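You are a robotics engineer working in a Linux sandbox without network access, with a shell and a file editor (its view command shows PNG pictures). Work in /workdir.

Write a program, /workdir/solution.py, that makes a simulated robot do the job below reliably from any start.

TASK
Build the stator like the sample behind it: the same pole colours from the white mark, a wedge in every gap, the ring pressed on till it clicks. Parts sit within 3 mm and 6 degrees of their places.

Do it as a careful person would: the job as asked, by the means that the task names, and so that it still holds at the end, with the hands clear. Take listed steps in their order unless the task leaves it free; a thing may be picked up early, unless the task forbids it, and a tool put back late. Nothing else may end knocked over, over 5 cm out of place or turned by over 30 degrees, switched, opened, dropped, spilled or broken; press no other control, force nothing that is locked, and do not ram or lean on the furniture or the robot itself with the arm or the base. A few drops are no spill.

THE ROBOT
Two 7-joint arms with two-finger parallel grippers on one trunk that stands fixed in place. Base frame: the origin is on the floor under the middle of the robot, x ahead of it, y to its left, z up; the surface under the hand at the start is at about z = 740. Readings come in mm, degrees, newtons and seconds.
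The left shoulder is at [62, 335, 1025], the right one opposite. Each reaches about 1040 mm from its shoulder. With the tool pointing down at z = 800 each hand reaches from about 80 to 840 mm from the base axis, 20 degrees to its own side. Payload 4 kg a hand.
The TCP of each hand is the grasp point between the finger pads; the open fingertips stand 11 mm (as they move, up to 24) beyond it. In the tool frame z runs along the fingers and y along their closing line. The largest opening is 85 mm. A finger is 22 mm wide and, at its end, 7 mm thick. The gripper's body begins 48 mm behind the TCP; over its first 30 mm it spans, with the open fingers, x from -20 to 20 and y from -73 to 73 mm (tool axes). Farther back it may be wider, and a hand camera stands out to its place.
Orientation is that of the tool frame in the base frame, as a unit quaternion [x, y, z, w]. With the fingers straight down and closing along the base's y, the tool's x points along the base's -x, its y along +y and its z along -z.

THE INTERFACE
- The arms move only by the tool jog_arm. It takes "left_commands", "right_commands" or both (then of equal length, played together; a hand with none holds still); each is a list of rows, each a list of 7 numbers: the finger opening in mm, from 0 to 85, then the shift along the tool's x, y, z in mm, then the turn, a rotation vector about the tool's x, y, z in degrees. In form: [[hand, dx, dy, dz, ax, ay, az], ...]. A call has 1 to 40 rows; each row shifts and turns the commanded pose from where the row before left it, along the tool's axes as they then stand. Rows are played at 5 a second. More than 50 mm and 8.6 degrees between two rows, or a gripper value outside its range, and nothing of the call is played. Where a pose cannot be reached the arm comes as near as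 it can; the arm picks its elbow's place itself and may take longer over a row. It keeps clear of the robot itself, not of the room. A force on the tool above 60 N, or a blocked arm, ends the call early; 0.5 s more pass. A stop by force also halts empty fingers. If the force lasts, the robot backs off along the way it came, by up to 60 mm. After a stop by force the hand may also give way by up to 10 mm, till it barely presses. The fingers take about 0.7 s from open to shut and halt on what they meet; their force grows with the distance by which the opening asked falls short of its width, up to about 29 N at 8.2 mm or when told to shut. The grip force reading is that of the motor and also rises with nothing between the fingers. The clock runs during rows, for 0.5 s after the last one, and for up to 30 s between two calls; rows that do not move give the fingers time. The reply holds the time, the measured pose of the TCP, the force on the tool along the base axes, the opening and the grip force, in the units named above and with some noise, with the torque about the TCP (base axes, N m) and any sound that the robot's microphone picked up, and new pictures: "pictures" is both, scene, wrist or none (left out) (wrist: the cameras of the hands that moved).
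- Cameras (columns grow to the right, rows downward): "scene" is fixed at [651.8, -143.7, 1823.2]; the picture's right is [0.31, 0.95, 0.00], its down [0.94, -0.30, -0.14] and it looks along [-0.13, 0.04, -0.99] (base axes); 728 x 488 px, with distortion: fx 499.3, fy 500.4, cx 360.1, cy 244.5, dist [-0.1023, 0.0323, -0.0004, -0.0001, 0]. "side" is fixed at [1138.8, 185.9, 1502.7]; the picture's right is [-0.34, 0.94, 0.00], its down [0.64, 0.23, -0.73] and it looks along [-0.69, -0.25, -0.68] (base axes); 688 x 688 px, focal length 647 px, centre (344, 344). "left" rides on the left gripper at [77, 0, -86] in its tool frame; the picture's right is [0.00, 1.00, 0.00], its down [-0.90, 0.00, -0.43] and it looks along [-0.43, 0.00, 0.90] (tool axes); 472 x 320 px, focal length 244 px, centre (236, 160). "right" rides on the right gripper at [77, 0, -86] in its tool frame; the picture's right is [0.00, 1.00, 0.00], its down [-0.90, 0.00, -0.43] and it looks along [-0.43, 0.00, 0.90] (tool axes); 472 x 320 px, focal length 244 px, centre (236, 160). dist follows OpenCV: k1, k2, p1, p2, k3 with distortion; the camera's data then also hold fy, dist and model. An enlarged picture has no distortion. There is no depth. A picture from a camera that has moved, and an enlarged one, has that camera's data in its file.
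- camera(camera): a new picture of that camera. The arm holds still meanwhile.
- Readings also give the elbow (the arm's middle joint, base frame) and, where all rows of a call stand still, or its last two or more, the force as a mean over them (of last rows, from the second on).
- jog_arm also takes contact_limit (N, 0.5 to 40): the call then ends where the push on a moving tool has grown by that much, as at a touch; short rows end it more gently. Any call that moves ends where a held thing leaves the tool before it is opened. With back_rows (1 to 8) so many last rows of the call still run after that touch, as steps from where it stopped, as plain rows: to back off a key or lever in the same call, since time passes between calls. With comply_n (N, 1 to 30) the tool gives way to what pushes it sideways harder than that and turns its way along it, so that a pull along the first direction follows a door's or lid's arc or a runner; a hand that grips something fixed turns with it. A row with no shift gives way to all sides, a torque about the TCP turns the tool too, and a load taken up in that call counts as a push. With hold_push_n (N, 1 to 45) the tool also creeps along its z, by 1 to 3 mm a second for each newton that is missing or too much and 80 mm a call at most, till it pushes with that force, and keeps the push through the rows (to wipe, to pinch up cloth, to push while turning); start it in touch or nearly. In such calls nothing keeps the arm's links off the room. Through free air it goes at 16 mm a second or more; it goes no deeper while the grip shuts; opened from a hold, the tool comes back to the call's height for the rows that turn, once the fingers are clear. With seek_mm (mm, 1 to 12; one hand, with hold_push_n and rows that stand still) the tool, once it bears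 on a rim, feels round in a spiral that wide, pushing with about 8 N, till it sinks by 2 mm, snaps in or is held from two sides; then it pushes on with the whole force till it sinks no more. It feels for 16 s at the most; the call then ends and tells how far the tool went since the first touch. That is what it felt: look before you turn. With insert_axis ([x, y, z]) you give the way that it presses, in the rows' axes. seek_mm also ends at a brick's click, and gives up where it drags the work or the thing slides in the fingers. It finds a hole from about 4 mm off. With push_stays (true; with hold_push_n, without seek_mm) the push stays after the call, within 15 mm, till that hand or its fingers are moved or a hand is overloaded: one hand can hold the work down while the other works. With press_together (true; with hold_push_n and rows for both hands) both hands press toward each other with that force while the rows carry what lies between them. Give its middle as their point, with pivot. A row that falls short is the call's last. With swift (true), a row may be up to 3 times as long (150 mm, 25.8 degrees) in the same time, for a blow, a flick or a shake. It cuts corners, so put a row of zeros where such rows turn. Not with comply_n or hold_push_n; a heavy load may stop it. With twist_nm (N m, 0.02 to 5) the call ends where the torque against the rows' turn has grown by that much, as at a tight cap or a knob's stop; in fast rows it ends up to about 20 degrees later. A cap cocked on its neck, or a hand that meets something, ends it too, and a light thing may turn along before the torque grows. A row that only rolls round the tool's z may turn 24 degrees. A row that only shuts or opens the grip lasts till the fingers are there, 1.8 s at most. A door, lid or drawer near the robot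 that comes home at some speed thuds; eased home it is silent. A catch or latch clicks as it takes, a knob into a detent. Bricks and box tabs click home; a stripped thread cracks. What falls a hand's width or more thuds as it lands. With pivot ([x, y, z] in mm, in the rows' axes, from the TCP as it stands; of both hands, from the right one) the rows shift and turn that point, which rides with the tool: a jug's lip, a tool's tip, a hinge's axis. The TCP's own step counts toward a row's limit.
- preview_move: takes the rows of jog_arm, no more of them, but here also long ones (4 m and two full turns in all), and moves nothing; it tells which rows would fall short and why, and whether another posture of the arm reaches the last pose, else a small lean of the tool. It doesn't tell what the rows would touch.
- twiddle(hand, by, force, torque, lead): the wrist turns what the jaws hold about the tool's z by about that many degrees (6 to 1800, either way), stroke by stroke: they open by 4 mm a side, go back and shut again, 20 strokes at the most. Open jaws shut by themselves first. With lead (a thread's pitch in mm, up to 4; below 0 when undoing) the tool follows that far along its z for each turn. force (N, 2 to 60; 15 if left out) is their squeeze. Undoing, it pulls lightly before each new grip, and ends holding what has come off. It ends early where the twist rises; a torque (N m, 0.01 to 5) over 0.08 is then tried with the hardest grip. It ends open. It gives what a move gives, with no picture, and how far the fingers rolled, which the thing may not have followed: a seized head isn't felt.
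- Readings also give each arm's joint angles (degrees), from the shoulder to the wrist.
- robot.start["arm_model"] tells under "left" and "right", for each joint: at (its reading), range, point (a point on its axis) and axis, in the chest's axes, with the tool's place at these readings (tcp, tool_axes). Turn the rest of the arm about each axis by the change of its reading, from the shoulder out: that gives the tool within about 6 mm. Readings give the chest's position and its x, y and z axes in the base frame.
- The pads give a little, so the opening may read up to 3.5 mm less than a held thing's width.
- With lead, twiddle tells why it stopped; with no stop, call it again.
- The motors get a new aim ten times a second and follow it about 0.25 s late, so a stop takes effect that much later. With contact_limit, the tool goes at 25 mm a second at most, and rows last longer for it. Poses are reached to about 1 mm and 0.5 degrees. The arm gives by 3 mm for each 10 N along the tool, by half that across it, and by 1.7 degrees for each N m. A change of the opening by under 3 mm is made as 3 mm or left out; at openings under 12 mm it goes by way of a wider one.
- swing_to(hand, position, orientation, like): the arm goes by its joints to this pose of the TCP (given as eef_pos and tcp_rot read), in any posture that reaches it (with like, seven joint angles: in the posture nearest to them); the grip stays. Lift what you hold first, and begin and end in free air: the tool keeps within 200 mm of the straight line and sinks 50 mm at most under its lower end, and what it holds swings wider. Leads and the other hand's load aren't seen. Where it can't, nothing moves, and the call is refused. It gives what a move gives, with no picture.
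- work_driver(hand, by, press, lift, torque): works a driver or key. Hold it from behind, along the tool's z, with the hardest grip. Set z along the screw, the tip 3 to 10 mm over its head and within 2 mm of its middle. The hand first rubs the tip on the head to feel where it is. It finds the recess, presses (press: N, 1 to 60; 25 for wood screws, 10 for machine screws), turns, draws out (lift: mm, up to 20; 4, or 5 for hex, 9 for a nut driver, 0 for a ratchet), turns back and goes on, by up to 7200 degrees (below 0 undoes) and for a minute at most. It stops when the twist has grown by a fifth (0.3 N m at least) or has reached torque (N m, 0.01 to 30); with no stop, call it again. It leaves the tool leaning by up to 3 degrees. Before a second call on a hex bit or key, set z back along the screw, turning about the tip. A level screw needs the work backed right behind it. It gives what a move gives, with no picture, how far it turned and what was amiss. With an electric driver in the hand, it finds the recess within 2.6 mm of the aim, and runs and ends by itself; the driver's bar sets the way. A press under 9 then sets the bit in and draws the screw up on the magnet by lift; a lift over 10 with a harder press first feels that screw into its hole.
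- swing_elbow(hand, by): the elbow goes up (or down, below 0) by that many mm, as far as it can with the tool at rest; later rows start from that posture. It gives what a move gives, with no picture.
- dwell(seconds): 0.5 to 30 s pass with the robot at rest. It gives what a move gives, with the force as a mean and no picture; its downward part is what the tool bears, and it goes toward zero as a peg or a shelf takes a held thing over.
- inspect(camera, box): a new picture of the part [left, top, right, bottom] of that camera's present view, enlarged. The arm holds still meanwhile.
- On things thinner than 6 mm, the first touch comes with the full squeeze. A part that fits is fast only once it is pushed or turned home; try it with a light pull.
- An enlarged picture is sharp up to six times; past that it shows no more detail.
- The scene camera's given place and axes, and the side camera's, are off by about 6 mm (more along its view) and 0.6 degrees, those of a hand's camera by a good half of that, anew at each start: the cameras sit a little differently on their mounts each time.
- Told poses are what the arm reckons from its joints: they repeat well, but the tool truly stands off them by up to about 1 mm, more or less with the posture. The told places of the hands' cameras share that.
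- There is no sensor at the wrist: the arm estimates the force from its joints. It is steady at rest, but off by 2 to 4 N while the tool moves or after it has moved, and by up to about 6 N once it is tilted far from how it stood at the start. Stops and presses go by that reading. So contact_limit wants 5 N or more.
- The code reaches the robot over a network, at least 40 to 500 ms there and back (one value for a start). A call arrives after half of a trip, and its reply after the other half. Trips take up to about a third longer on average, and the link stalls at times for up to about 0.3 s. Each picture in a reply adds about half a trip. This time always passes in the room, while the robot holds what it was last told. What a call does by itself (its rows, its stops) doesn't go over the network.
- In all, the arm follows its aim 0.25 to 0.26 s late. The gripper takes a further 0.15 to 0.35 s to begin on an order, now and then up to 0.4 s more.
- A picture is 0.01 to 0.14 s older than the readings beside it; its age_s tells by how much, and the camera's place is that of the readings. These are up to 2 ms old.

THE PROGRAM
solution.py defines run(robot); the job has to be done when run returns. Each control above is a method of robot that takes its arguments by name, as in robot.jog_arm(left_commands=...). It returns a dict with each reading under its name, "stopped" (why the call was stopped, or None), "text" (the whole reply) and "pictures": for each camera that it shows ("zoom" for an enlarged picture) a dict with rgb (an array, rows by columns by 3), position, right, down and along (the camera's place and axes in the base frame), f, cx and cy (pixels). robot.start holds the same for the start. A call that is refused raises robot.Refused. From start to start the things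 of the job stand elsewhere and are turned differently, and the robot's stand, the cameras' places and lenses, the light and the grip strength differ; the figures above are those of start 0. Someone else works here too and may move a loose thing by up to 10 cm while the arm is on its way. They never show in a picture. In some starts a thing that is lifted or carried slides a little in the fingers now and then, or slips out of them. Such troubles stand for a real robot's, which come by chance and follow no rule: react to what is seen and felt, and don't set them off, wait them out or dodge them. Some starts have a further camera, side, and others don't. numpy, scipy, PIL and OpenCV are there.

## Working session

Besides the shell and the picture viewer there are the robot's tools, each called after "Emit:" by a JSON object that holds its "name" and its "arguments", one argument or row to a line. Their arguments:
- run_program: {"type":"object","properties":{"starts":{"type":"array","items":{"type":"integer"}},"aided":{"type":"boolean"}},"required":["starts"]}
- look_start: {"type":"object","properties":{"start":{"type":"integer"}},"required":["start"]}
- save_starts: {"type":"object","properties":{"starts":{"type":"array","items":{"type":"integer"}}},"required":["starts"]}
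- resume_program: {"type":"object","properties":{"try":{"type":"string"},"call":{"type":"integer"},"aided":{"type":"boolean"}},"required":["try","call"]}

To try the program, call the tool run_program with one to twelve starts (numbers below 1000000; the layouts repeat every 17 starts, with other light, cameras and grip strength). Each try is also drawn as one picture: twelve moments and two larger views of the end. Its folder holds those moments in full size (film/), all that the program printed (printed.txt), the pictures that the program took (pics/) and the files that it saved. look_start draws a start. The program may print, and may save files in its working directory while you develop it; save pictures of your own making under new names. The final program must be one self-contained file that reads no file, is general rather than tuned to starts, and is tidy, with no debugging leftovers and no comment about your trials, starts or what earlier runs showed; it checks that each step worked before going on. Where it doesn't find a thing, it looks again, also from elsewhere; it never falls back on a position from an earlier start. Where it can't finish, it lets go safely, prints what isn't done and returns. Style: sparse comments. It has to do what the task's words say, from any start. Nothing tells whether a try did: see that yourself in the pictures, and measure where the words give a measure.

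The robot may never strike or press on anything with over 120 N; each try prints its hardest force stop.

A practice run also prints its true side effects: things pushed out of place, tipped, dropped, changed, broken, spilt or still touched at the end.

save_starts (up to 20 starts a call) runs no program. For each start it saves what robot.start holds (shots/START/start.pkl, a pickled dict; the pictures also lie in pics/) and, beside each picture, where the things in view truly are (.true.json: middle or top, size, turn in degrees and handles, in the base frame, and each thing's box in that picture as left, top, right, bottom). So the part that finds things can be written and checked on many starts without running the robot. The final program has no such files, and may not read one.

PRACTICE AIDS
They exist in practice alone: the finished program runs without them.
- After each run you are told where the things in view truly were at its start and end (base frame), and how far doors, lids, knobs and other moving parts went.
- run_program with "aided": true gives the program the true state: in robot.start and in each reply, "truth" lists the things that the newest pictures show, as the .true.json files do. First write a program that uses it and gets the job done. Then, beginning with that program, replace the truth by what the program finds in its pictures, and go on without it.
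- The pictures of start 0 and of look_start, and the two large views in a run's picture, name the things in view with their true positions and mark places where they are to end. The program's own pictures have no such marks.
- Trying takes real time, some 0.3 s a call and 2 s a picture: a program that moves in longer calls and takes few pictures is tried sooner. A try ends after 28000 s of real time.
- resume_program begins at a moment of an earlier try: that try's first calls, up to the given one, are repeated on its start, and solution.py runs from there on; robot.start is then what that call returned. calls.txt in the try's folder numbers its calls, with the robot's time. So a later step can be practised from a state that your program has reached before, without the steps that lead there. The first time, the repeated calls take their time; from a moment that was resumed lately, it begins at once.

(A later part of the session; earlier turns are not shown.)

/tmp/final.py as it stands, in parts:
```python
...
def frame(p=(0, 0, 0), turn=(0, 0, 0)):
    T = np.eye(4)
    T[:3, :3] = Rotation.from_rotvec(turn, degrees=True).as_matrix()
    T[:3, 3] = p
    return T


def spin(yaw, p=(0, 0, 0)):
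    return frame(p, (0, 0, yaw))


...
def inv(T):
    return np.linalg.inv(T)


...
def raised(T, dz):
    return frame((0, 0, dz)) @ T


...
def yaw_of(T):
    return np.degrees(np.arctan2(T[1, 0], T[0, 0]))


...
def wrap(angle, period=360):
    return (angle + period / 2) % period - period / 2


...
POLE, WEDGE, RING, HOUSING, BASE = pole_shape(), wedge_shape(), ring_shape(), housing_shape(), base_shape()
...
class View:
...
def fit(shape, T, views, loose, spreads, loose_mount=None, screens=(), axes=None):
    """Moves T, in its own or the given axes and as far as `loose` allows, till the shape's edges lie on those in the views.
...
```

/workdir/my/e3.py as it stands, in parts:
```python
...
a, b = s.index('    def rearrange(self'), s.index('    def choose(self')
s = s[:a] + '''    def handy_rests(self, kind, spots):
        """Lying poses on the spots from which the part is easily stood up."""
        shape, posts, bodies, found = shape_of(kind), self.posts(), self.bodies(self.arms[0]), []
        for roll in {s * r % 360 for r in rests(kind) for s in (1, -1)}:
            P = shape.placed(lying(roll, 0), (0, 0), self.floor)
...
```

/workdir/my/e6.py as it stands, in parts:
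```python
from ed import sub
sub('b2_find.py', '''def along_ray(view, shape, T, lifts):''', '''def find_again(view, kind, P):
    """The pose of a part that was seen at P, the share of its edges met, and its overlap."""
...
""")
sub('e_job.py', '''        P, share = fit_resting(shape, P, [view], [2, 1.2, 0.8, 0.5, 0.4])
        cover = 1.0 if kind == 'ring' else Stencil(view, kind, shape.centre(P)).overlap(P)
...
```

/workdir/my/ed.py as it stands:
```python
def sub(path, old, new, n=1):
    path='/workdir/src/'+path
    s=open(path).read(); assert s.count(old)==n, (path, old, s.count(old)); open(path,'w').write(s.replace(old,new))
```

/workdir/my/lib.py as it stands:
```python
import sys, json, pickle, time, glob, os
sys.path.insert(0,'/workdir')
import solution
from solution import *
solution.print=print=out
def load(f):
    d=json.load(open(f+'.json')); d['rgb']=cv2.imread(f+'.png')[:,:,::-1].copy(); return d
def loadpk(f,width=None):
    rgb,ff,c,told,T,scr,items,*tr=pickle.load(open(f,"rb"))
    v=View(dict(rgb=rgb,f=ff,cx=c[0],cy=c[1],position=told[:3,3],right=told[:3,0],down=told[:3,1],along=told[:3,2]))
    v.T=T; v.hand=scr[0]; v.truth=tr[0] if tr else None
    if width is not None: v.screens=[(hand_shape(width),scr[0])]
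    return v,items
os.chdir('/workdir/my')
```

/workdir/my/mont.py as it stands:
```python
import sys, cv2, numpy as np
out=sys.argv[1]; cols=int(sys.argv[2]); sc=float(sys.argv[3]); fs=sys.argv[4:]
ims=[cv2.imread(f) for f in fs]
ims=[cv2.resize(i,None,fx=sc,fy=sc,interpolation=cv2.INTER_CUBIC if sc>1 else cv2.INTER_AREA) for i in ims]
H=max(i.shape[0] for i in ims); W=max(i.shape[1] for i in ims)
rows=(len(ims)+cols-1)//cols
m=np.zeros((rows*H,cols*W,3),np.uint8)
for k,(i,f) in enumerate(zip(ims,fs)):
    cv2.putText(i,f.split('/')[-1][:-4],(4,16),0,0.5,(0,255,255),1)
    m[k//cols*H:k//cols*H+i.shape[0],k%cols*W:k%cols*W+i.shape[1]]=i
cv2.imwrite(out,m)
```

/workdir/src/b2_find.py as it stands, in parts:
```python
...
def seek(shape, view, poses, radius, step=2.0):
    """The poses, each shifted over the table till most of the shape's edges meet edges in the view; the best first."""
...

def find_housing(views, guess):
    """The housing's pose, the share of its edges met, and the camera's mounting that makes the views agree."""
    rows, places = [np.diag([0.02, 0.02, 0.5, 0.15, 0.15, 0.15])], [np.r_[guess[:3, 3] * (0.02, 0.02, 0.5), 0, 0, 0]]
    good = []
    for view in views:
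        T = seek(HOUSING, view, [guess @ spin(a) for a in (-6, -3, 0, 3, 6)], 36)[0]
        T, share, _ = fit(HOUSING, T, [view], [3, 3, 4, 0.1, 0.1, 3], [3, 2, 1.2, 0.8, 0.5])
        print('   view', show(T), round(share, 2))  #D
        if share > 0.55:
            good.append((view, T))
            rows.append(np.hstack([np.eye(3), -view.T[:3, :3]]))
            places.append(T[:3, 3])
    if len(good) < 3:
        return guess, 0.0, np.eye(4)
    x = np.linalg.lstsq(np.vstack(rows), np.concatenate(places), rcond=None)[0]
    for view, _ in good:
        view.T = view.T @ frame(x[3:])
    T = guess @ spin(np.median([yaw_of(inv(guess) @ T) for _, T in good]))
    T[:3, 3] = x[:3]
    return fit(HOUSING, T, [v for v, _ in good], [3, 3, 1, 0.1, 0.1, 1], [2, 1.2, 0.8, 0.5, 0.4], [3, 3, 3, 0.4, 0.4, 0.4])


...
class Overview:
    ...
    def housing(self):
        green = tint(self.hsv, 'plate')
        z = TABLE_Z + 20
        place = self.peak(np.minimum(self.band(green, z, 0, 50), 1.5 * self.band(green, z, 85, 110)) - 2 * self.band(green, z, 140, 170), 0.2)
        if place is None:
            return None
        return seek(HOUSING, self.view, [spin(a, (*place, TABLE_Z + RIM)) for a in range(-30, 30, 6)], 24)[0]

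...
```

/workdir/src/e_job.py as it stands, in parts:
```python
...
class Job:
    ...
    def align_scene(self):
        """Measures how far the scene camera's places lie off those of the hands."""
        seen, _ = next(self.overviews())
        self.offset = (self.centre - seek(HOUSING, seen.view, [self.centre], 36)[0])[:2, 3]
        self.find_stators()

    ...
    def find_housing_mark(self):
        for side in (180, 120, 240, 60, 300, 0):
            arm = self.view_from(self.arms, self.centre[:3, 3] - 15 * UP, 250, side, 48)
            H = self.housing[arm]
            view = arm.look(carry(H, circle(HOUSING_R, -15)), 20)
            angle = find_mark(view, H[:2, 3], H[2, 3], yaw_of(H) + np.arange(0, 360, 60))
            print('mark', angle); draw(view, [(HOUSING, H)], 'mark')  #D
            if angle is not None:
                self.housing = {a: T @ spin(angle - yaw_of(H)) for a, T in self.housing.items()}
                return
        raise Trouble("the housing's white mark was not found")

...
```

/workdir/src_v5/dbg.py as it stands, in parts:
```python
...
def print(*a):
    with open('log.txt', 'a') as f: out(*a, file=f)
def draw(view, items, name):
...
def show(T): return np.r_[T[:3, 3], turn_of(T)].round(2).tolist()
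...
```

```bash
cd /workdir/runs/030_start1015; head -40 log.txt | cut -c1-200; ls pics | head -20; cd /workdir/my; python mont.py m1.jpg 3 0.8 $(ls ../runs/030_start1015/pics/*.png | head -9)
```

```text
   view [551.87, -14.12, 809.83, 0.01, 0.02, 0.33] 0.85
   view [548.52, -21.05, 809.48, -0.02, -0.01, 0.38] 0.83
   view [554.45, -26.16, 809.58, 0.01, -0.01, 0.41] 0.77
   view [561.11, -20.03, 809.46, 0.02, 0.01, 0.3] 0.83
left housing [554.77, -19.78, 807.27, 0.04, -0.01, 0.36] 0.82 mount [-6.31, -0.58, 2.83, -0.19, 0.02, 0.01]
      -> 1 cal
   view [546.33, -15.5, 807.14, 0.03, -0.01, -0.35] 0.36
   view [552.7, -16.91, 804.25, 0.03, -0.01, 0.43] 0.47
   view [562.49, -12.41, 806.64, 0.03, -0.01, 4.07] 0.43
   view [562.93, -28.53, 807.45, 0.04, 0.0, 2.37] 0.41
right housing [554.77, -19.78, 807.27, 0.04, -0.01, 0.36] 0.0 mount [0.0, 0.0, 0.0, 0.0, 0.0, 0.0]
   view [546.33, -15.5, 807.14, 0.03, -0.01, -0.35] 0.36
   view [552.7, -16.91, 804.25, 0.03, -0.01, 0.43] 0.47
   view [562.49, -12.41, 806.64, 0.03, -0.01, 4.07] 0.43
   view [562.93, -28.53, 807.45, 0.04, 0.0, 2.37] 0.41
   view [558.49, -17.77, 804.6, 0.04, 0.01, 0.72] 0.49
   view [561.07, -9.36, 807.61, 0.03, -0.0, 3.97] 0.4
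   view [549.43, -20.25, 804.62, 0.04, -0.0, 2.75] 0.44
right housing [554.77, -19.78, 807.27, 0.04, -0.01, 0.36] 0.0 mount [0.0, 0.0, 0.0, 0.0, 0.0, 0.0]
Trying again: the housing could not be measured
   view [544.53, -16.12, 807.9, 0.03, -0.01, 0.54] 0.43
   view [552.79, -16.77, 804.88, 0.03, -0.01, 0.6] 0.49
   view [563.27, -12.21, 808.26, 0.02, -0.01, 4.09] 0.42
   view [563.02, -28.42, 807.99, 0.04, -0.0, 2.59] 0.42
right housing [554.77, -19.78, 807.27, 0.04, -0.01, 0.36] 0.0 mount [0.0, 0.0, 0.0, 0.0, 0.0, 0.0]
   view [544.53, -16.12, 807.9, 0.03, -0.01, 0.54] 0.43
   view [552.79, -16.77, 804.88, 0.03, -0.01, 0.6] 0.49
   view [563.27, -12.21, 808.26, 0.02, -0.01, 4.09] 0.42
   view [563.02, -28.42, 807.99, 0.04, -0.0, 2.59] 0.42
   view [558.64, -17.66, 804.67, 0.04, 0.0, 0.74] 0.5
   view [561.21, -9.37, 807.58, 0.03, 0.0, 3.91] 0.39
   view [546.38, -11.93, 806.66, 0.02, -0.01, 0.63] 0.47
right housing [554.77, -19.78, 807.27, 0.04, -0.01, 0.36] 0.0 mount [0.0, 0.0, 0.0, 0.0, 0.0, 0.0]
Trying again: the housing could not be measured
   view [546.51, -15.76, 807.63, 0.03, -0.01, -0.79] 0.37
   view [552.34, -16.85, 806.2, 0.03, -0.0, 0.9] 0.46
   view [557.28, -16.11, 808.0, 0.04, -0.0, 1.09] 0.46
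   view [563.12, -28.69, 807.97, 0.04, -0.0, 2.22] 0.41
right housing [554.77, -19.78, 807.27, 0.04, -0.01, 0.36] 0.0 mount [0.0, 0.0, 0.0, 0.0, 0.0, 0.0]
   view [546.51, -15.76, 807.63, 0.03, -0.01, -0.79] 0.37
000_left.json
000_left.png
000_right.json
000_right.png
000_scene.json
000_scene.png
000_side.json
000_side.png
004_scene.json
004_scene.png
008_zoom.json
008_zoom.png
011_zoom.json
011_zoom.png
015_zoom.json
015_zoom.png
018_zoom.json
018_zoom.png
024_zoom.json
024_zoom.png
```

View /workdir/my/m1.jpg

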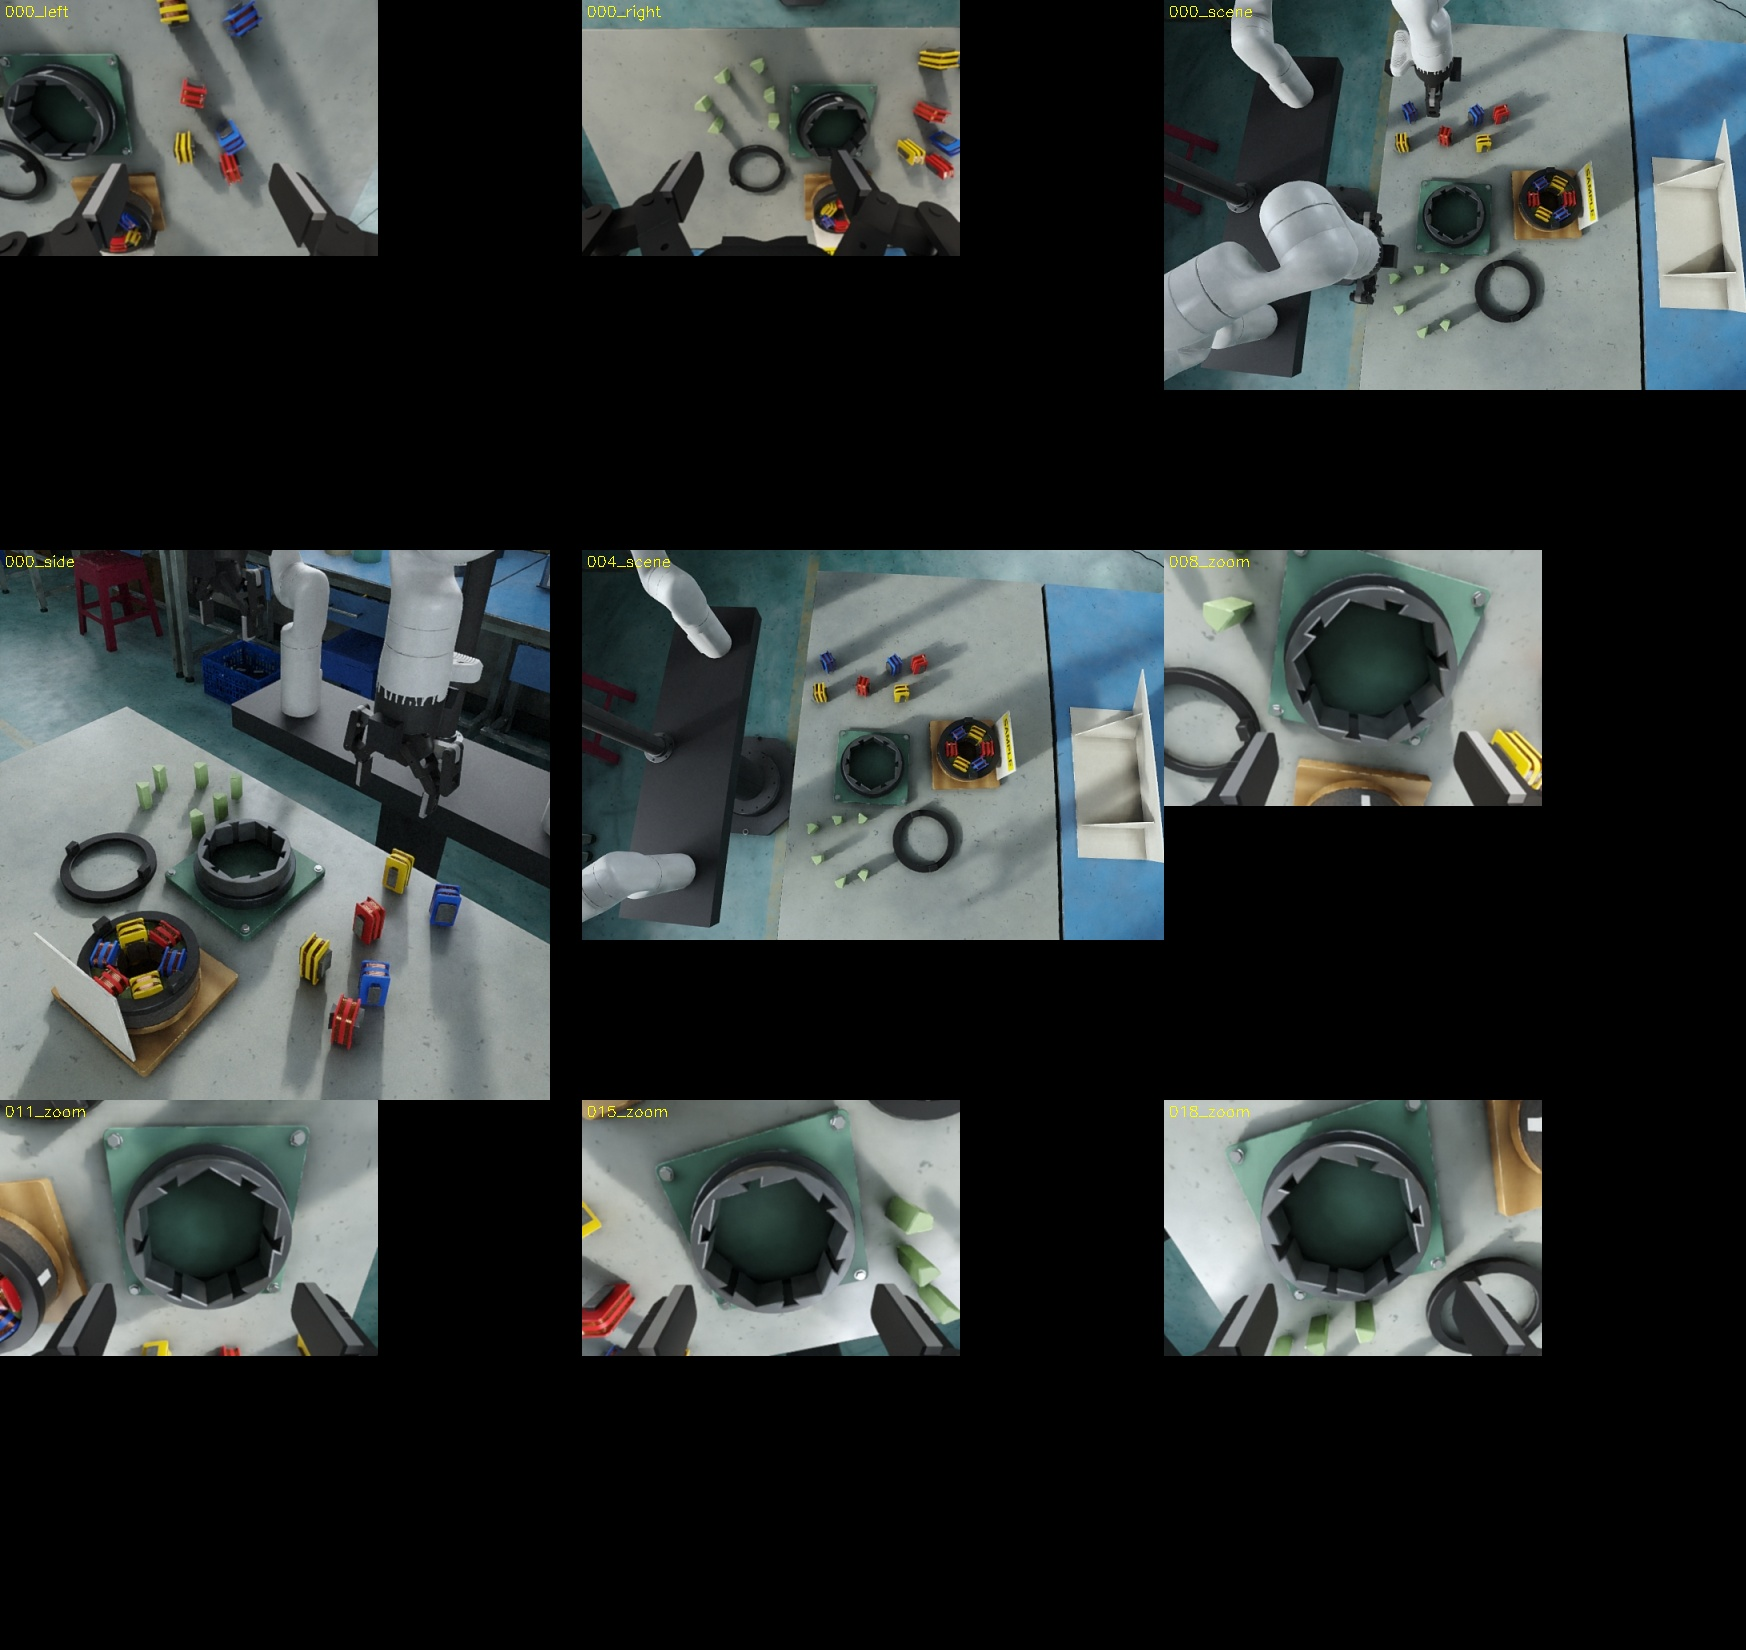

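```bash
cd /workdir/my; cat > t30.py <<'EOF'
from lib import *
fs=sorted(glob.glob('../runs/030_start1015/pics/*zoom.json'))[4:8]
G=frame((554.77,-19.78,807.27),(0,0,0.36))
for i,f in enumerate(fs):
    v=View(load(f[:-5]))
    T = seek(HOUSING, v, [G @ spin(a) for a in (-6, -3, 0, 3, 6)], 36)[0]
    T1, share, _ = fit(HOUSING, T, [v], [3, 3, 4, 0.1, 0.1, 3], [3, 2, 1.2, 0.8, 0.5])
    print(f,v.f,show(T),show(T1),share)
    draw(v,[(HOUSING,T1)],'x')
    for dz in range(-16,17,4):
        T = seek(HOUSING, v, [raised(G,dz) @ spin(a) for a in (-6, -3, 0, 3, 6)], 36)[0]
        T1, share, _ = fit(HOUSING, T, [v], [3, 3, 4, 0.1, 0.1, 3], [3, 2, 1.2, 0.8, 0.5])
        print('   ',dz,show(T1),round(share,2))
EOF
rm -f d0*; export OMP_NUM_THREADS=1; python t30.py; python mont.py m1.jpg 2 0.7 d00[1-4]_x.jpg; cat ../runs/0[23]*/log.txt | grep 'housing \[' | grep -v ' 0.0 mount' | sed 's/.*\] \([0-9.]*\) mount \[/\1 /; s/[],]//g' > a.txt; python -c "
import numpy as np; a=np.loadtxt('a.txt'); print(len(a)); print(np.percentile(a,[0,2,10,50,90,98,100],axis=0).round(2)); print(a.std(0))"
```

```text
../runs/030_start1015/pics/024_zoom.json 306.6 [544.77, -13.78, 807.27, 0.0, 0.0, 0.36] [543.99, -13.7, 808.14, -0.01, 0.0, -0.55] 0.3784262537956238
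      -> 1 x
    -16 [553.52, -21.23, 792.38, -0.0, 0.03, 0.82] 0.85
    -12 [553.5, -21.23, 792.42, -0.0, 0.03, 0.82] 0.85
    -8 [553.49, -21.22, 792.47, 0.0, 0.03, 0.81] 0.85
    -4 [546.35, -15.61, 803.66, -0.01, -0.0, -0.4] 0.34
    0 [543.99, -13.7, 808.14, -0.01, 0.0, -0.55] 0.38
    4 [542.46, -12.11, 811.68, 0.0, 0.01, 3.16] 0.38
    8 [540.92, -10.18, 813.82, -0.01, 0.01, 0.57] 0.38
    12 [537.04, -9.63, 818.96, -0.0, -0.0, 0.65] 0.35
    16 [534.76, -25.63, 822.41, -0.01, -0.01, 0.71] 0.34
../runs/030_start1015/pics/027_zoom.json 306.6 [556.77, -5.78, 807.27, 0.0, 0.0, 3.36] [556.17, -6.85, 807.89, -0.01, 0.0, 3.39] 0.40008002519607544
      -> 2 x
    -16 [551.63, -18.3, 792.1, 0.03, 0.0, 0.78] 0.81
    -12 [551.63, -18.28, 792.15, 0.03, 0.0, 0.78] 0.82
    -8 [551.65, -18.25, 792.27, 0.04, 0.01, 0.75] 0.82
    -4 [550.59, -9.23, 803.34, -0.0, 0.01, 0.58] 0.38
    0 [556.17, -6.85, 807.89, -0.01, 0.0, 3.39] 0.4
    4 [556.54, -6.53, 809.79, -0.0, 0.01, 3.31] 0.4
    8 [547.19, -13.8, 815.16, -0.01, -0.01, 3.89] 0.36
    12 [559.24, -5.62, 818.05, 0.01, -0.0, 0.69] 0.36
    16 [560.73, -4.17, 821.14, -0.0, -0.01, 0.6] 0.36
../runs/030_start1015/pics/031_zoom.json 306.6 [556.77, -15.78, 807.27, 0.0, 0.0, 0.36] [556.14, -16.01, 806.63, 0.0, 0.0, 1.03] 0.4203242361545563
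      -> 3 x
    -16 [555.22, -15.92, 792.54, 0.02, -0.02, 0.88] 0.78
    -12 [555.31, -15.96, 792.67, 0.02, -0.02, 0.87] 0.78
    -8 [555.35, -15.97, 792.75, 0.02, -0.03, 0.87] 0.78
    -4 [560.76, -12.47, 802.81, -0.01, -0.0, 4.08] 0.45
    0 [556.14, -16.01, 806.63, 0.0, 0.0, 1.03] 0.42
    4 [557.41, -14.18, 812.47, -0.01, 0.0, 2.81] 0.41
    8 [556.99, -14.15, 814.07, 0.01, 0.0, 2.93] 0.41
    12 [577.0, -15.9, 819.37, -0.0, -0.0, 1.02] 0.36
    16 [578.37, -15.78, 821.37, 0.01, -0.0, 0.32] 0.34
../runs/030_start1015/pics/034_zoom.json 307.5 [562.77, -29.78, 807.27, 0.0, 0.0, -2.64] [562.61, -29.31, 806.9, -0.0, -0.01, -2.47] 0.40756118297576904
      -> 4 x
    -16 [557.58, -18.83, 793.07, -0.01, -0.03, 0.84] 0.85
    -12 [557.58, -18.86, 793.13, -0.01, -0.03, 0.84] 0.85
    -8 [557.58, -18.89, 793.18, -0.01, -0.03, 0.84] 0.85
    -4 [560.94, -28.42, 805.05, -0.0, 0.0, 4.28] 0.42
    0 [562.61, -29.31, 806.9, -0.0, -0.01, -2.47] 0.41
    4 [564.35, -29.6, 808.98, 0.0, 0.0, 3.74] 0.37
    8 [566.26, -32.82, 813.78, 0.0, 0.01, 3.89] 0.38
    12 [554.78, -36.44, 816.42, -0.0, -0.0, 0.81] 0.34
    16 [557.08, -41.66, 822.14, -0.01, -0.0, 1.25] 0.34
151
[[ 0.74 -6.31 -4.87 -8.41 -0.53 -0.56 -0.28]
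 [ 0.76 -4.48 -3.94 -8.03 -0.36 -0.35 -0.24]
 [ 0.79 -3.19 -2.47 -5.55 -0.23 -0.19 -0.14]
 [ 0.89  0.31  0.03 -0.21 -0.01 -0.02 -0.02]
 [ 0.94  2.71  2.62  5.05  0.2   0.17  0.1 ]
 [ 0.95  5.23  3.75  7.3   0.31  0.28  0.19]
 [ 0.95  5.51  4.03  7.63  0.37  0.35  0.27]]
[0.05562819 2.37721541 1.92760121 3.9140417  0.17272435 0.15172707
 0.09789231]
```

View /workdir/my/m1.jpg

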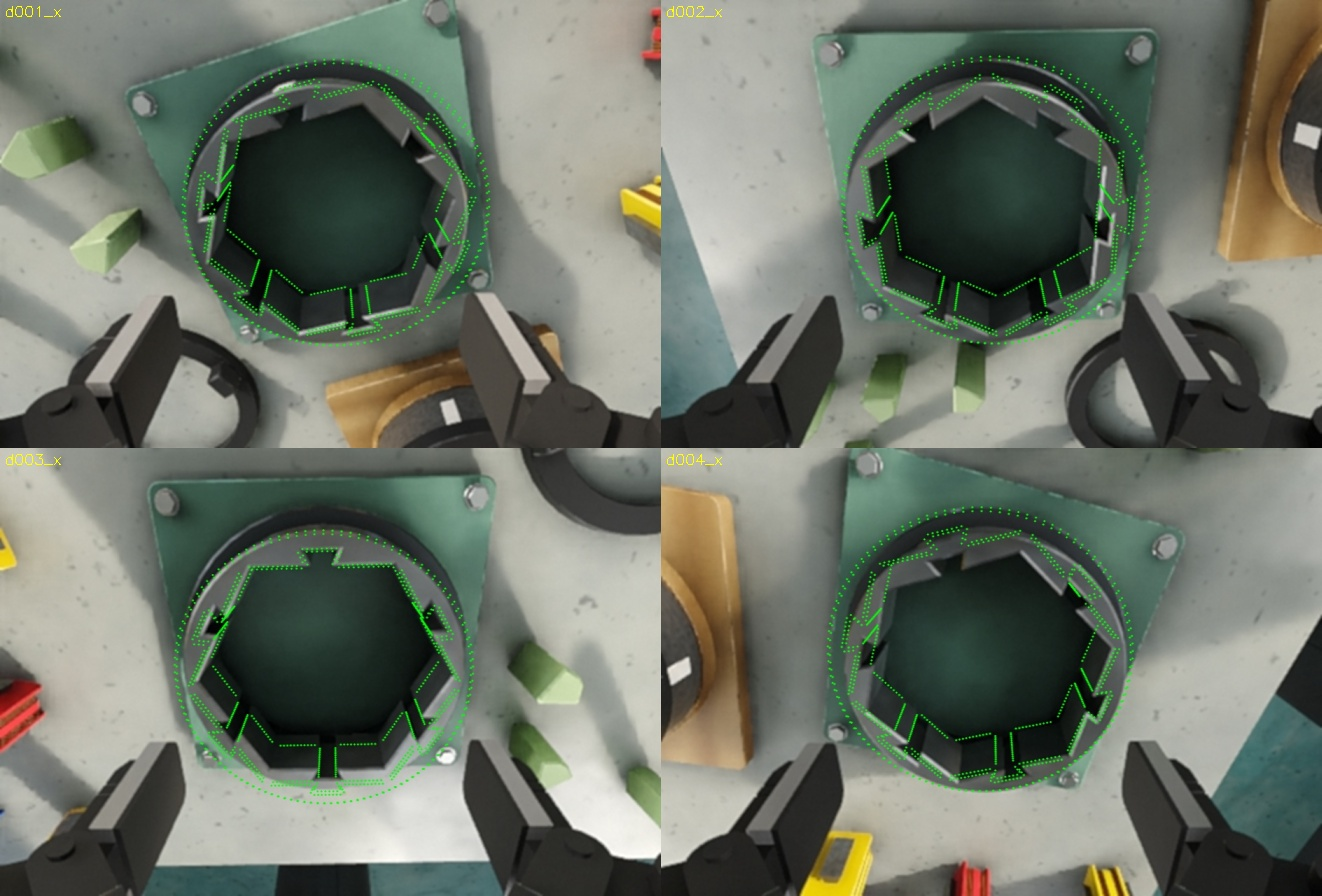

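```bash
cd /workdir/my; for r in ../runs/0[23]*/; do grep -m1 '^survey' $r/log.txt 2>/dev/null | sed 's/survey \[//; s/\].*//'; done > a.txt; python -c "
import numpy as np; a=np.loadtxt('a.txt'); print(len(a), a.std(0), np.sort(np.hypot(*a.T))[-8:].round())"
cat > e7.py <<'EOF'
from ed import sub
sub('b2_find.py', '''        T = seek(HOUSING, view, [guess @ spin(a) for a in (-6, -3, 0, 3, 6)], 36)[0]
        T, share, _ = fit(HOUSING, T, [view], [3, 3, 4, 0.1, 0.1, 3], [3, 2, 1.2, 0.8, 0.5])
        print('   view', show(T), round(share, 2))  #D
        if share > 0.55:
            good.append((view, T))
''', '''        T = housing_in(view, good[-1][1] if good else guess)
        if T is not None:
            good.append((view, T))
''')
sub('b2_find.py', '''def find_housing(views, guess):''', '''def housing_in(view, guess):
    """The housing's pose as one view has it; the search widens in turn, place and height till it fits."""
    for turn, radius, dz in [(6, 36, 0)] + [(30, 56, dz) for dz in (0, -8, 8, -16, 16, -24, 24)]:
        T = seek(HOUSING, view, [raised(guess, dz) @ spin(a) for a in range(-turn, turn + 1, 3)], radius, radius / 18)[0]
        T, share, _ = fit(HOUSING, T, [view], [3, 3, 4, 0.1, 0.1, 3], [3, 2, 1.2, 0.8, 0.5])
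        print('   view', dz, show(T), round(share, 2))  #D
        if share > 0.58:
            return T
    return None


def find_housing(views, guess):''')
sub('b2_find.py', "[yaw_of(inv(guess) @ T) for _, T in good]", "[wrap(yaw_of(inv(good[0][1]) @ T), 60) for _, T in good]")
sub('b2_find.py', "    T = guess @ spin(np.median(", "    T = spin(yaw_of(good[0][1]) + np.median(")
sub('b2_find.py', '''for _, T in good]))
    T[:3, 3] = x[:3]
''', '''for _, T in good]), x[:3])
''')
sub('e_job.py', "seek(HOUSING, seen.view, [self.centre], 36)", "seek(HOUSING, seen.view, [self.centre], 50)")
EOF
python e7.py; cd ..; ./build.sh; grep -n -A24 '^def find_housing' src/b2_find.py; cd my
cat > t30.py <<'EOF'
from lib import *
for sl in (slice(0,4),slice(4,8)):
  fs=sorted(glob.glob('../runs/030_start1015/pics/*zoom.json'))[sl]
  for G in (frame((554.77,-19.78,807.27),(0,0,0.36)),frame((590,5,807),(0,0,21))):
    t0=time.time()
    T,s,m=find_housing([View(load(f[:-5])) for f in fs],G)
    print(show(T),s,show(m),time.time()-t0)
EOF
export OMP_NUM_THREADS=1; python t30.py
```

```text
75 [6.9294348  7.37534632] [15. 18. 18. 19. 19. 20. 20. 20.]
304:def find_housing(views, guess):
305-    """The housing's pose, the share of its edges met, and the camera's mounting that makes the views agree."""
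306-    rows, places = [np.diag([0.02, 0.02, 0.5, 0.15, 0.15, 0.15])], [np.r_[guess[:3, 3] * (0.02, 0.02, 0.5), 0, 0, 0]]
307-    good = []
308-    for view in views:
309-        T = housing_in(view, good[-1][1] if good else guess)
310-        if T is not None:
311-            good.append((view, T))
312-            rows.append(np.hstack([np.eye(3), -view.T[:3, :3]]))
313-            places.append(T[:3, 3])
314-    if len(good) < 3:
315-        return guess, 0.0, np.eye(4)
316-    x = np.linalg.lstsq(np.vstack(rows), np.concatenate(places), rcond=None)[0]
317-    for view, _ in good:
318-        view.T = view.T @ frame(x[3:])
319-    T = spin(yaw_of(good[0][1]) + np.median([wrap(yaw_of(inv(good[0][1]) @ T), 60) for _, T in good]), x[:3])
320-    return fit(HOUSING, T, [v for v, _ in good], [3, 3, 1, 0.1, 0.1, 1], [2, 1.2, 0.8, 0.5, 0.4], [3, 3, 3, 0.4, 0.4, 0.4])
321-
322-
323-def find_level_ring(view, near, radius, z):
324-    T = seek(HOOP, view, [frame((near[0], near[1], z))], radius)[0]
325-    return fit(HOOP, T, [view], [3, 3, 1, 0.1, 0.1, 0.1], [3, 2, 1.2, 0.8])[:2]
326-
327-
328-def find_ring(views, places, radius, floor):
   view 0 [550.82, -14.2, 809.71, 0.02, 0.02, 0.33] 0.85
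   view 0 [547.14, -21.18, 809.54, -0.01, 0.01, 0.38] 0.83
   view 0 [552.67, -26.23, 809.35, 0.01, -0.01, 0.42] 0.78
   view 0 [559.7, -20.55, 809.56, 0.03, -0.0, 0.31] 0.83
[553.4, -20.03, 807.52, 0.04, -0.0, 0.37] 0.8193092346191406 [-6.35, -0.71, 2.45, -0.19, 0.03, 0.0] 3.284808397293091
   view 0 [557.26, -11.24, 807.39, 0.0, 0.0, 15.0] 0.29
   view 0 [550.83, -14.2, 809.69, 0.02, 0.02, 0.33] 0.85
   view 0 [547.14, -21.18, 809.54, -0.01, 0.01, 0.38] 0.83
   view 0 [552.67, -26.23, 809.35, 0.01, -0.01, 0.42] 0.78
   view 0 [559.7, -20.55, 809.56, 0.03, -0.0, 0.31] 0.83
[553.4, -20.03, 807.27, 0.04, -0.0, 0.37] 0.8201590180397034 [-6.34, -0.82, 2.67, -0.19, 0.03, 0.0] 5.720586538314819
   view 0 [543.99, -13.7, 808.14, -0.01, 0.0, -0.55] 0.38
   view 0 [548.04, -14.77, 806.27, 0.0, 0.0, -0.06] 0.39
   view -8 [553.48, -21.21, 792.48, -0.0, 0.03, 0.81] 0.85
   view 0 [551.64, -18.29, 792.12, 0.03, 0.03, 0.78] 0.81
   view 0 [555.24, -15.95, 792.55, 0.05, 0.01, 0.88] 0.78
   view 0 [557.58, -18.85, 793.05, 0.03, -0.03, 0.84] 0.84
[554.65, -18.76, 806.15, 0.07, -0.0, 0.78] 0.8261480331420898 [2.18, 4.92, -11.82, -0.33, 0.13, 0.08] 7.5936219692230225
   view 0 [556.63, -10.95, 807.27, 0.0, 0.0, 14.21] 0.29
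   view 0 [541.27, -20.31, 806.04, 0.01, -0.01, 0.54] 0.38
   view -8 [553.49, -21.21, 792.47, -0.0, 0.03, 0.81] 0.85
   view 0 [551.64, -18.29, 792.12, 0.03, 0.03, 0.78] 0.81
   view 0 [555.24, -15.95, 792.55, 0.05, 0.01, 0.88] 0.78
   view 0 [557.58, -18.85, 793.05, 0.03, -0.03, 0.84] 0.84
[554.65, -18.76, 805.9, 0.07, -0.0, 0.78] 0.8258652091026306 [2.18, 4.81, -11.6, -0.33, 0.13, 0.08] 7.9913856983184814
```

```bash
cd /workdir/my; cat > e8.py <<'EOF'
from ed import sub
sub('e_job.py', "{a: T @ spin(angle - yaw_of(H)) for a, T in self.housing.items()}", "{a: T @ spin(60 * round((angle - yaw_of(T)) / 60)) for a, T in self.housing.items()}")
EOF
python e8.py; cd ..; ./build.sh; cd runs; grep -B12 -A18 'TROUBLE the grip' 030_start1019/log.txt | cut -c1-170 | grep -v -- '->'; echo; grep -B8 -A10 'TROUBLE the yellow pole is no' 030_start1014/log.txt | cut -c1-170| grep -v -- '->'; echo; grep -h 'lost' 0{29,30}*/log.txt | cut -c1-220
```

```text
  down True 2 [0.18, -1.02, 2.68, -0.17, -0.33, 0.02] [-1.8  1.1 -1.2] 25.2
  seated [-0.1, -0.11, -0.3, 0.12, -0.04, -0.12] 0.99 1  []
blue to -60 by left from [570. 324.] t 355.0
    found [(0.77, 0), (0.53, 90), (0.57, 0), (0.72, 0), (0.5, 90), (0.53, 90), (0.47, 90)]
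  locate blue [574.57, 315.38, 739.8, 0.0, 0.0, -141.23] 0.77 0.2 
    tail 0.99
  plan left 2.0 w 24.8 tilt 0 0 twist -34 -106 goal [531.  70. 754.] 0
  hover [574.71, 315.13, 739.8, -0.0, 0.0, -141.05] 0.96 0.89 
  grip True 0.0 [-1.6 -0.7  0.5] [-0.38, 0.99, -1.39, 0.16, -0.2, -0.23] 371.1
TROUBLE the grip on the blue pole is not right [(43.5, []), (34.9, [])]
Trying again: the grip on the blue pole is not right
survey [-2. -6.] [789.  31.] [('b', 528, 354), ('b', 548, 324), ('w', 456, -64), ('w', 428, -126), ('w', 423, -201), ('w', 590, -96), ('w', 490, -204), ('w', 556, -246), 
blue to -60 by left from [528. 354.] t 377.8
    found [(0.83, 0), (0.71, 90), (0.7, 0), (0.67, 90), (0.6, 0), (0.77, 0), (0.59, 90)]
  locate blue [531.32, 354.4, 739.56, -0.0, 0.0, 39.97] 0.83 0.12 
    tail 0.0
    found [(0.81, 0), (0.51, 5), (0.57, 83), (0.54, 15), (0.7, 6), (0.58, 73), (0.58, 72)]
  locate blue [531.93, 354.2, 740.2, 0.0, 0.0, 40.22] 0.81 0.23 
    tail -1.0
  plan left 1.8 w 24.8 tilt 0 0 twist -36 -106 goal [531.  70. 754.] 0
  hover [532.45, 353.94, 740.77, -0.02, -0.0, -138.97] 1.0 0.89 
  grip True 25.2 [-0.1  0.1  0.4] [1.0, 0.3, -0.02, 0.11, 0.21, -0.05] 408.7
  predicted  413.8
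    held [(0.93, 0.2, 0.4)]
  measure [-0.18, -0.04, 0.15, -0.22, 0.33, 0.11] 0.93 H [-0.26, -0.08, 0.06, -0.0, -0.01, -0.0] 0.93 25.2 [-0.7  0.1 -3.6] 

    tail 1.0
  no plan left 82 0 0
   unwound [-100.1, 32.8, -74.6, 101.0, 33.1, 72.7, 47.3] [-50.5, 14.3, 1.2, 102.7, -0.1, 63.1, 81.8]
  plan right 19.5 w 39.6 tilt 33 55 twist 78 110 goal [529. 144. 740.] 0
   off [0.14, 1.58, -2.5, -0.2, 0.01, 0.15]
  hover [720.34, 67.52, 757.95, 56.98, -82.57, -84.49] 0.18 0.0 
TROUBLE the yellow pole is no longer where it was seen [(84.8, []), (53.2, [])]
Trying again: the yellow pole is no longer where it was seen
survey [12.  0.] [910. -40.] [('y', 740, 108), ('y', 772, 90), ('b', 624, 215), ('b', 627, 178), ('w', 562, -215), ('w', 712, -422), ('w', 494, -135), ('w', 512, -250), (
blue to -60 by left from [624. 215.] t 387.1
   off [1.58, -3.25, -1.09, 0.01, 0.32, -0.39]
    found [(0.84, 0), (0.7, 0), (0.61, 90), (0.65, 0), (0.62, 0), (0.62, 0), (0.56, 90)]
  locate blue [623.41, 209.74, 739.73, 0.0, -0.0, 41.73] 0.84 0.14 
    tail 0.0
    found [(0.82, 0), (0.58, 2), (0.57, 1), (0.46, 81), (0.52, 14), (0.49, 3), (0.31, 48)]
  locate blue [623.57, 209.65, 739.77, 0.0, -0.0, 41.92] 0.82 0.25 

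   lost ['heard: thud', 'stopped in row 7 (left hand): the held thing left the tool; the commanded pose is now the measured one'] 0.0 [ 11.4 -26.7  96. ] 298.5 ['heard: thud']
   lost ['heard: thud', 'stopped in row 7 (right hand): the held thing left the tool; the commanded pose is now the measured one'] 0.0 [-18.3   5.9 120.6] 751.5 ['heard: thud']
   lost ['stopped in row 4 (left hand): the held thing left the tool; the commanded pose is now the measured one'] 0.0 [-11.7   3.4  94.6] 258.0 []
   lost ['stopped in row 4 (left hand): the held thing left the tool; the commanded pose is now the measured one'] 0.0 [ -2.3 -13.2  96.1] 417.9 []
   lost ['heard: thud', 'stopped in row 8 (left hand): the held thing left the tool; the commanded pose is now the measured one'] 0.0 [   9.3 -135.1   95.2] 328.0 ['heard: thud']
   lost ['stopped in row 4 (right hand): the held thing left the tool; the commanded pose is now the measured one'] 0.0 [ 0.7 -3.9 96.1] 128.4 []
   lost ['stopped in row 6 (right hand): the held thing left the tool; the commanded pose is now the measured one'] 0.0 [ 16.  -67.1  95.3] 192.6 []
   lost ['stopped in row 13 (left hand): the held thing left the tool; the commanded pose is now the measured one'] 0.0 [  43.5 -237.7   96.3] 710.5 []
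   lost ['heard: thud', 'stopped in row 13 (left hand): the held thing left the tool; the commanded pose is now the measured one'] 0.0 [ -50.2 -170.1   96.1] 284.6 ['heard: thud']
   lost ['stopped in row 20 (right hand): the held thing left the tool; the commanded pose is now the measured one'] 0.0 [  2.8 359.3  96.9] 560.1 []
   lost ['stopped in row 5 (left hand): the held thing left the tool; the commanded pose is now the measured one'] 11.2 [-44.8  15.8  96.6] 336.2 []
   lost ['stopped in row 15 (left hand): the held thing left the tool; the commanded pose is now the measured one'] 0.0 [   6.  -199.5   96.2] 435.9 []
   lost ['heard: thud', 'stopped in row 16 (right hand): the held thing left the tool; the commanded pose is now the measured one'] 0.0 [-70.5 269.3  97.7] 945.8 ['heard: thud']
   lost ['heard: thud', 'stopped in row 15 (left hand): the held thing left the tool; the commanded pose is now the measured one'] 0.0 [ 39.8 -92.1  96.2] 231.6 ['heard: thud']
   lost ['heard: thud', 'stopped in row 9 (left hand): the held thing left the tool; the commanded pose is now the measured one'] 0.0 [-142.5  -31.1   95.5] 285.3 ['heard: thud']
```

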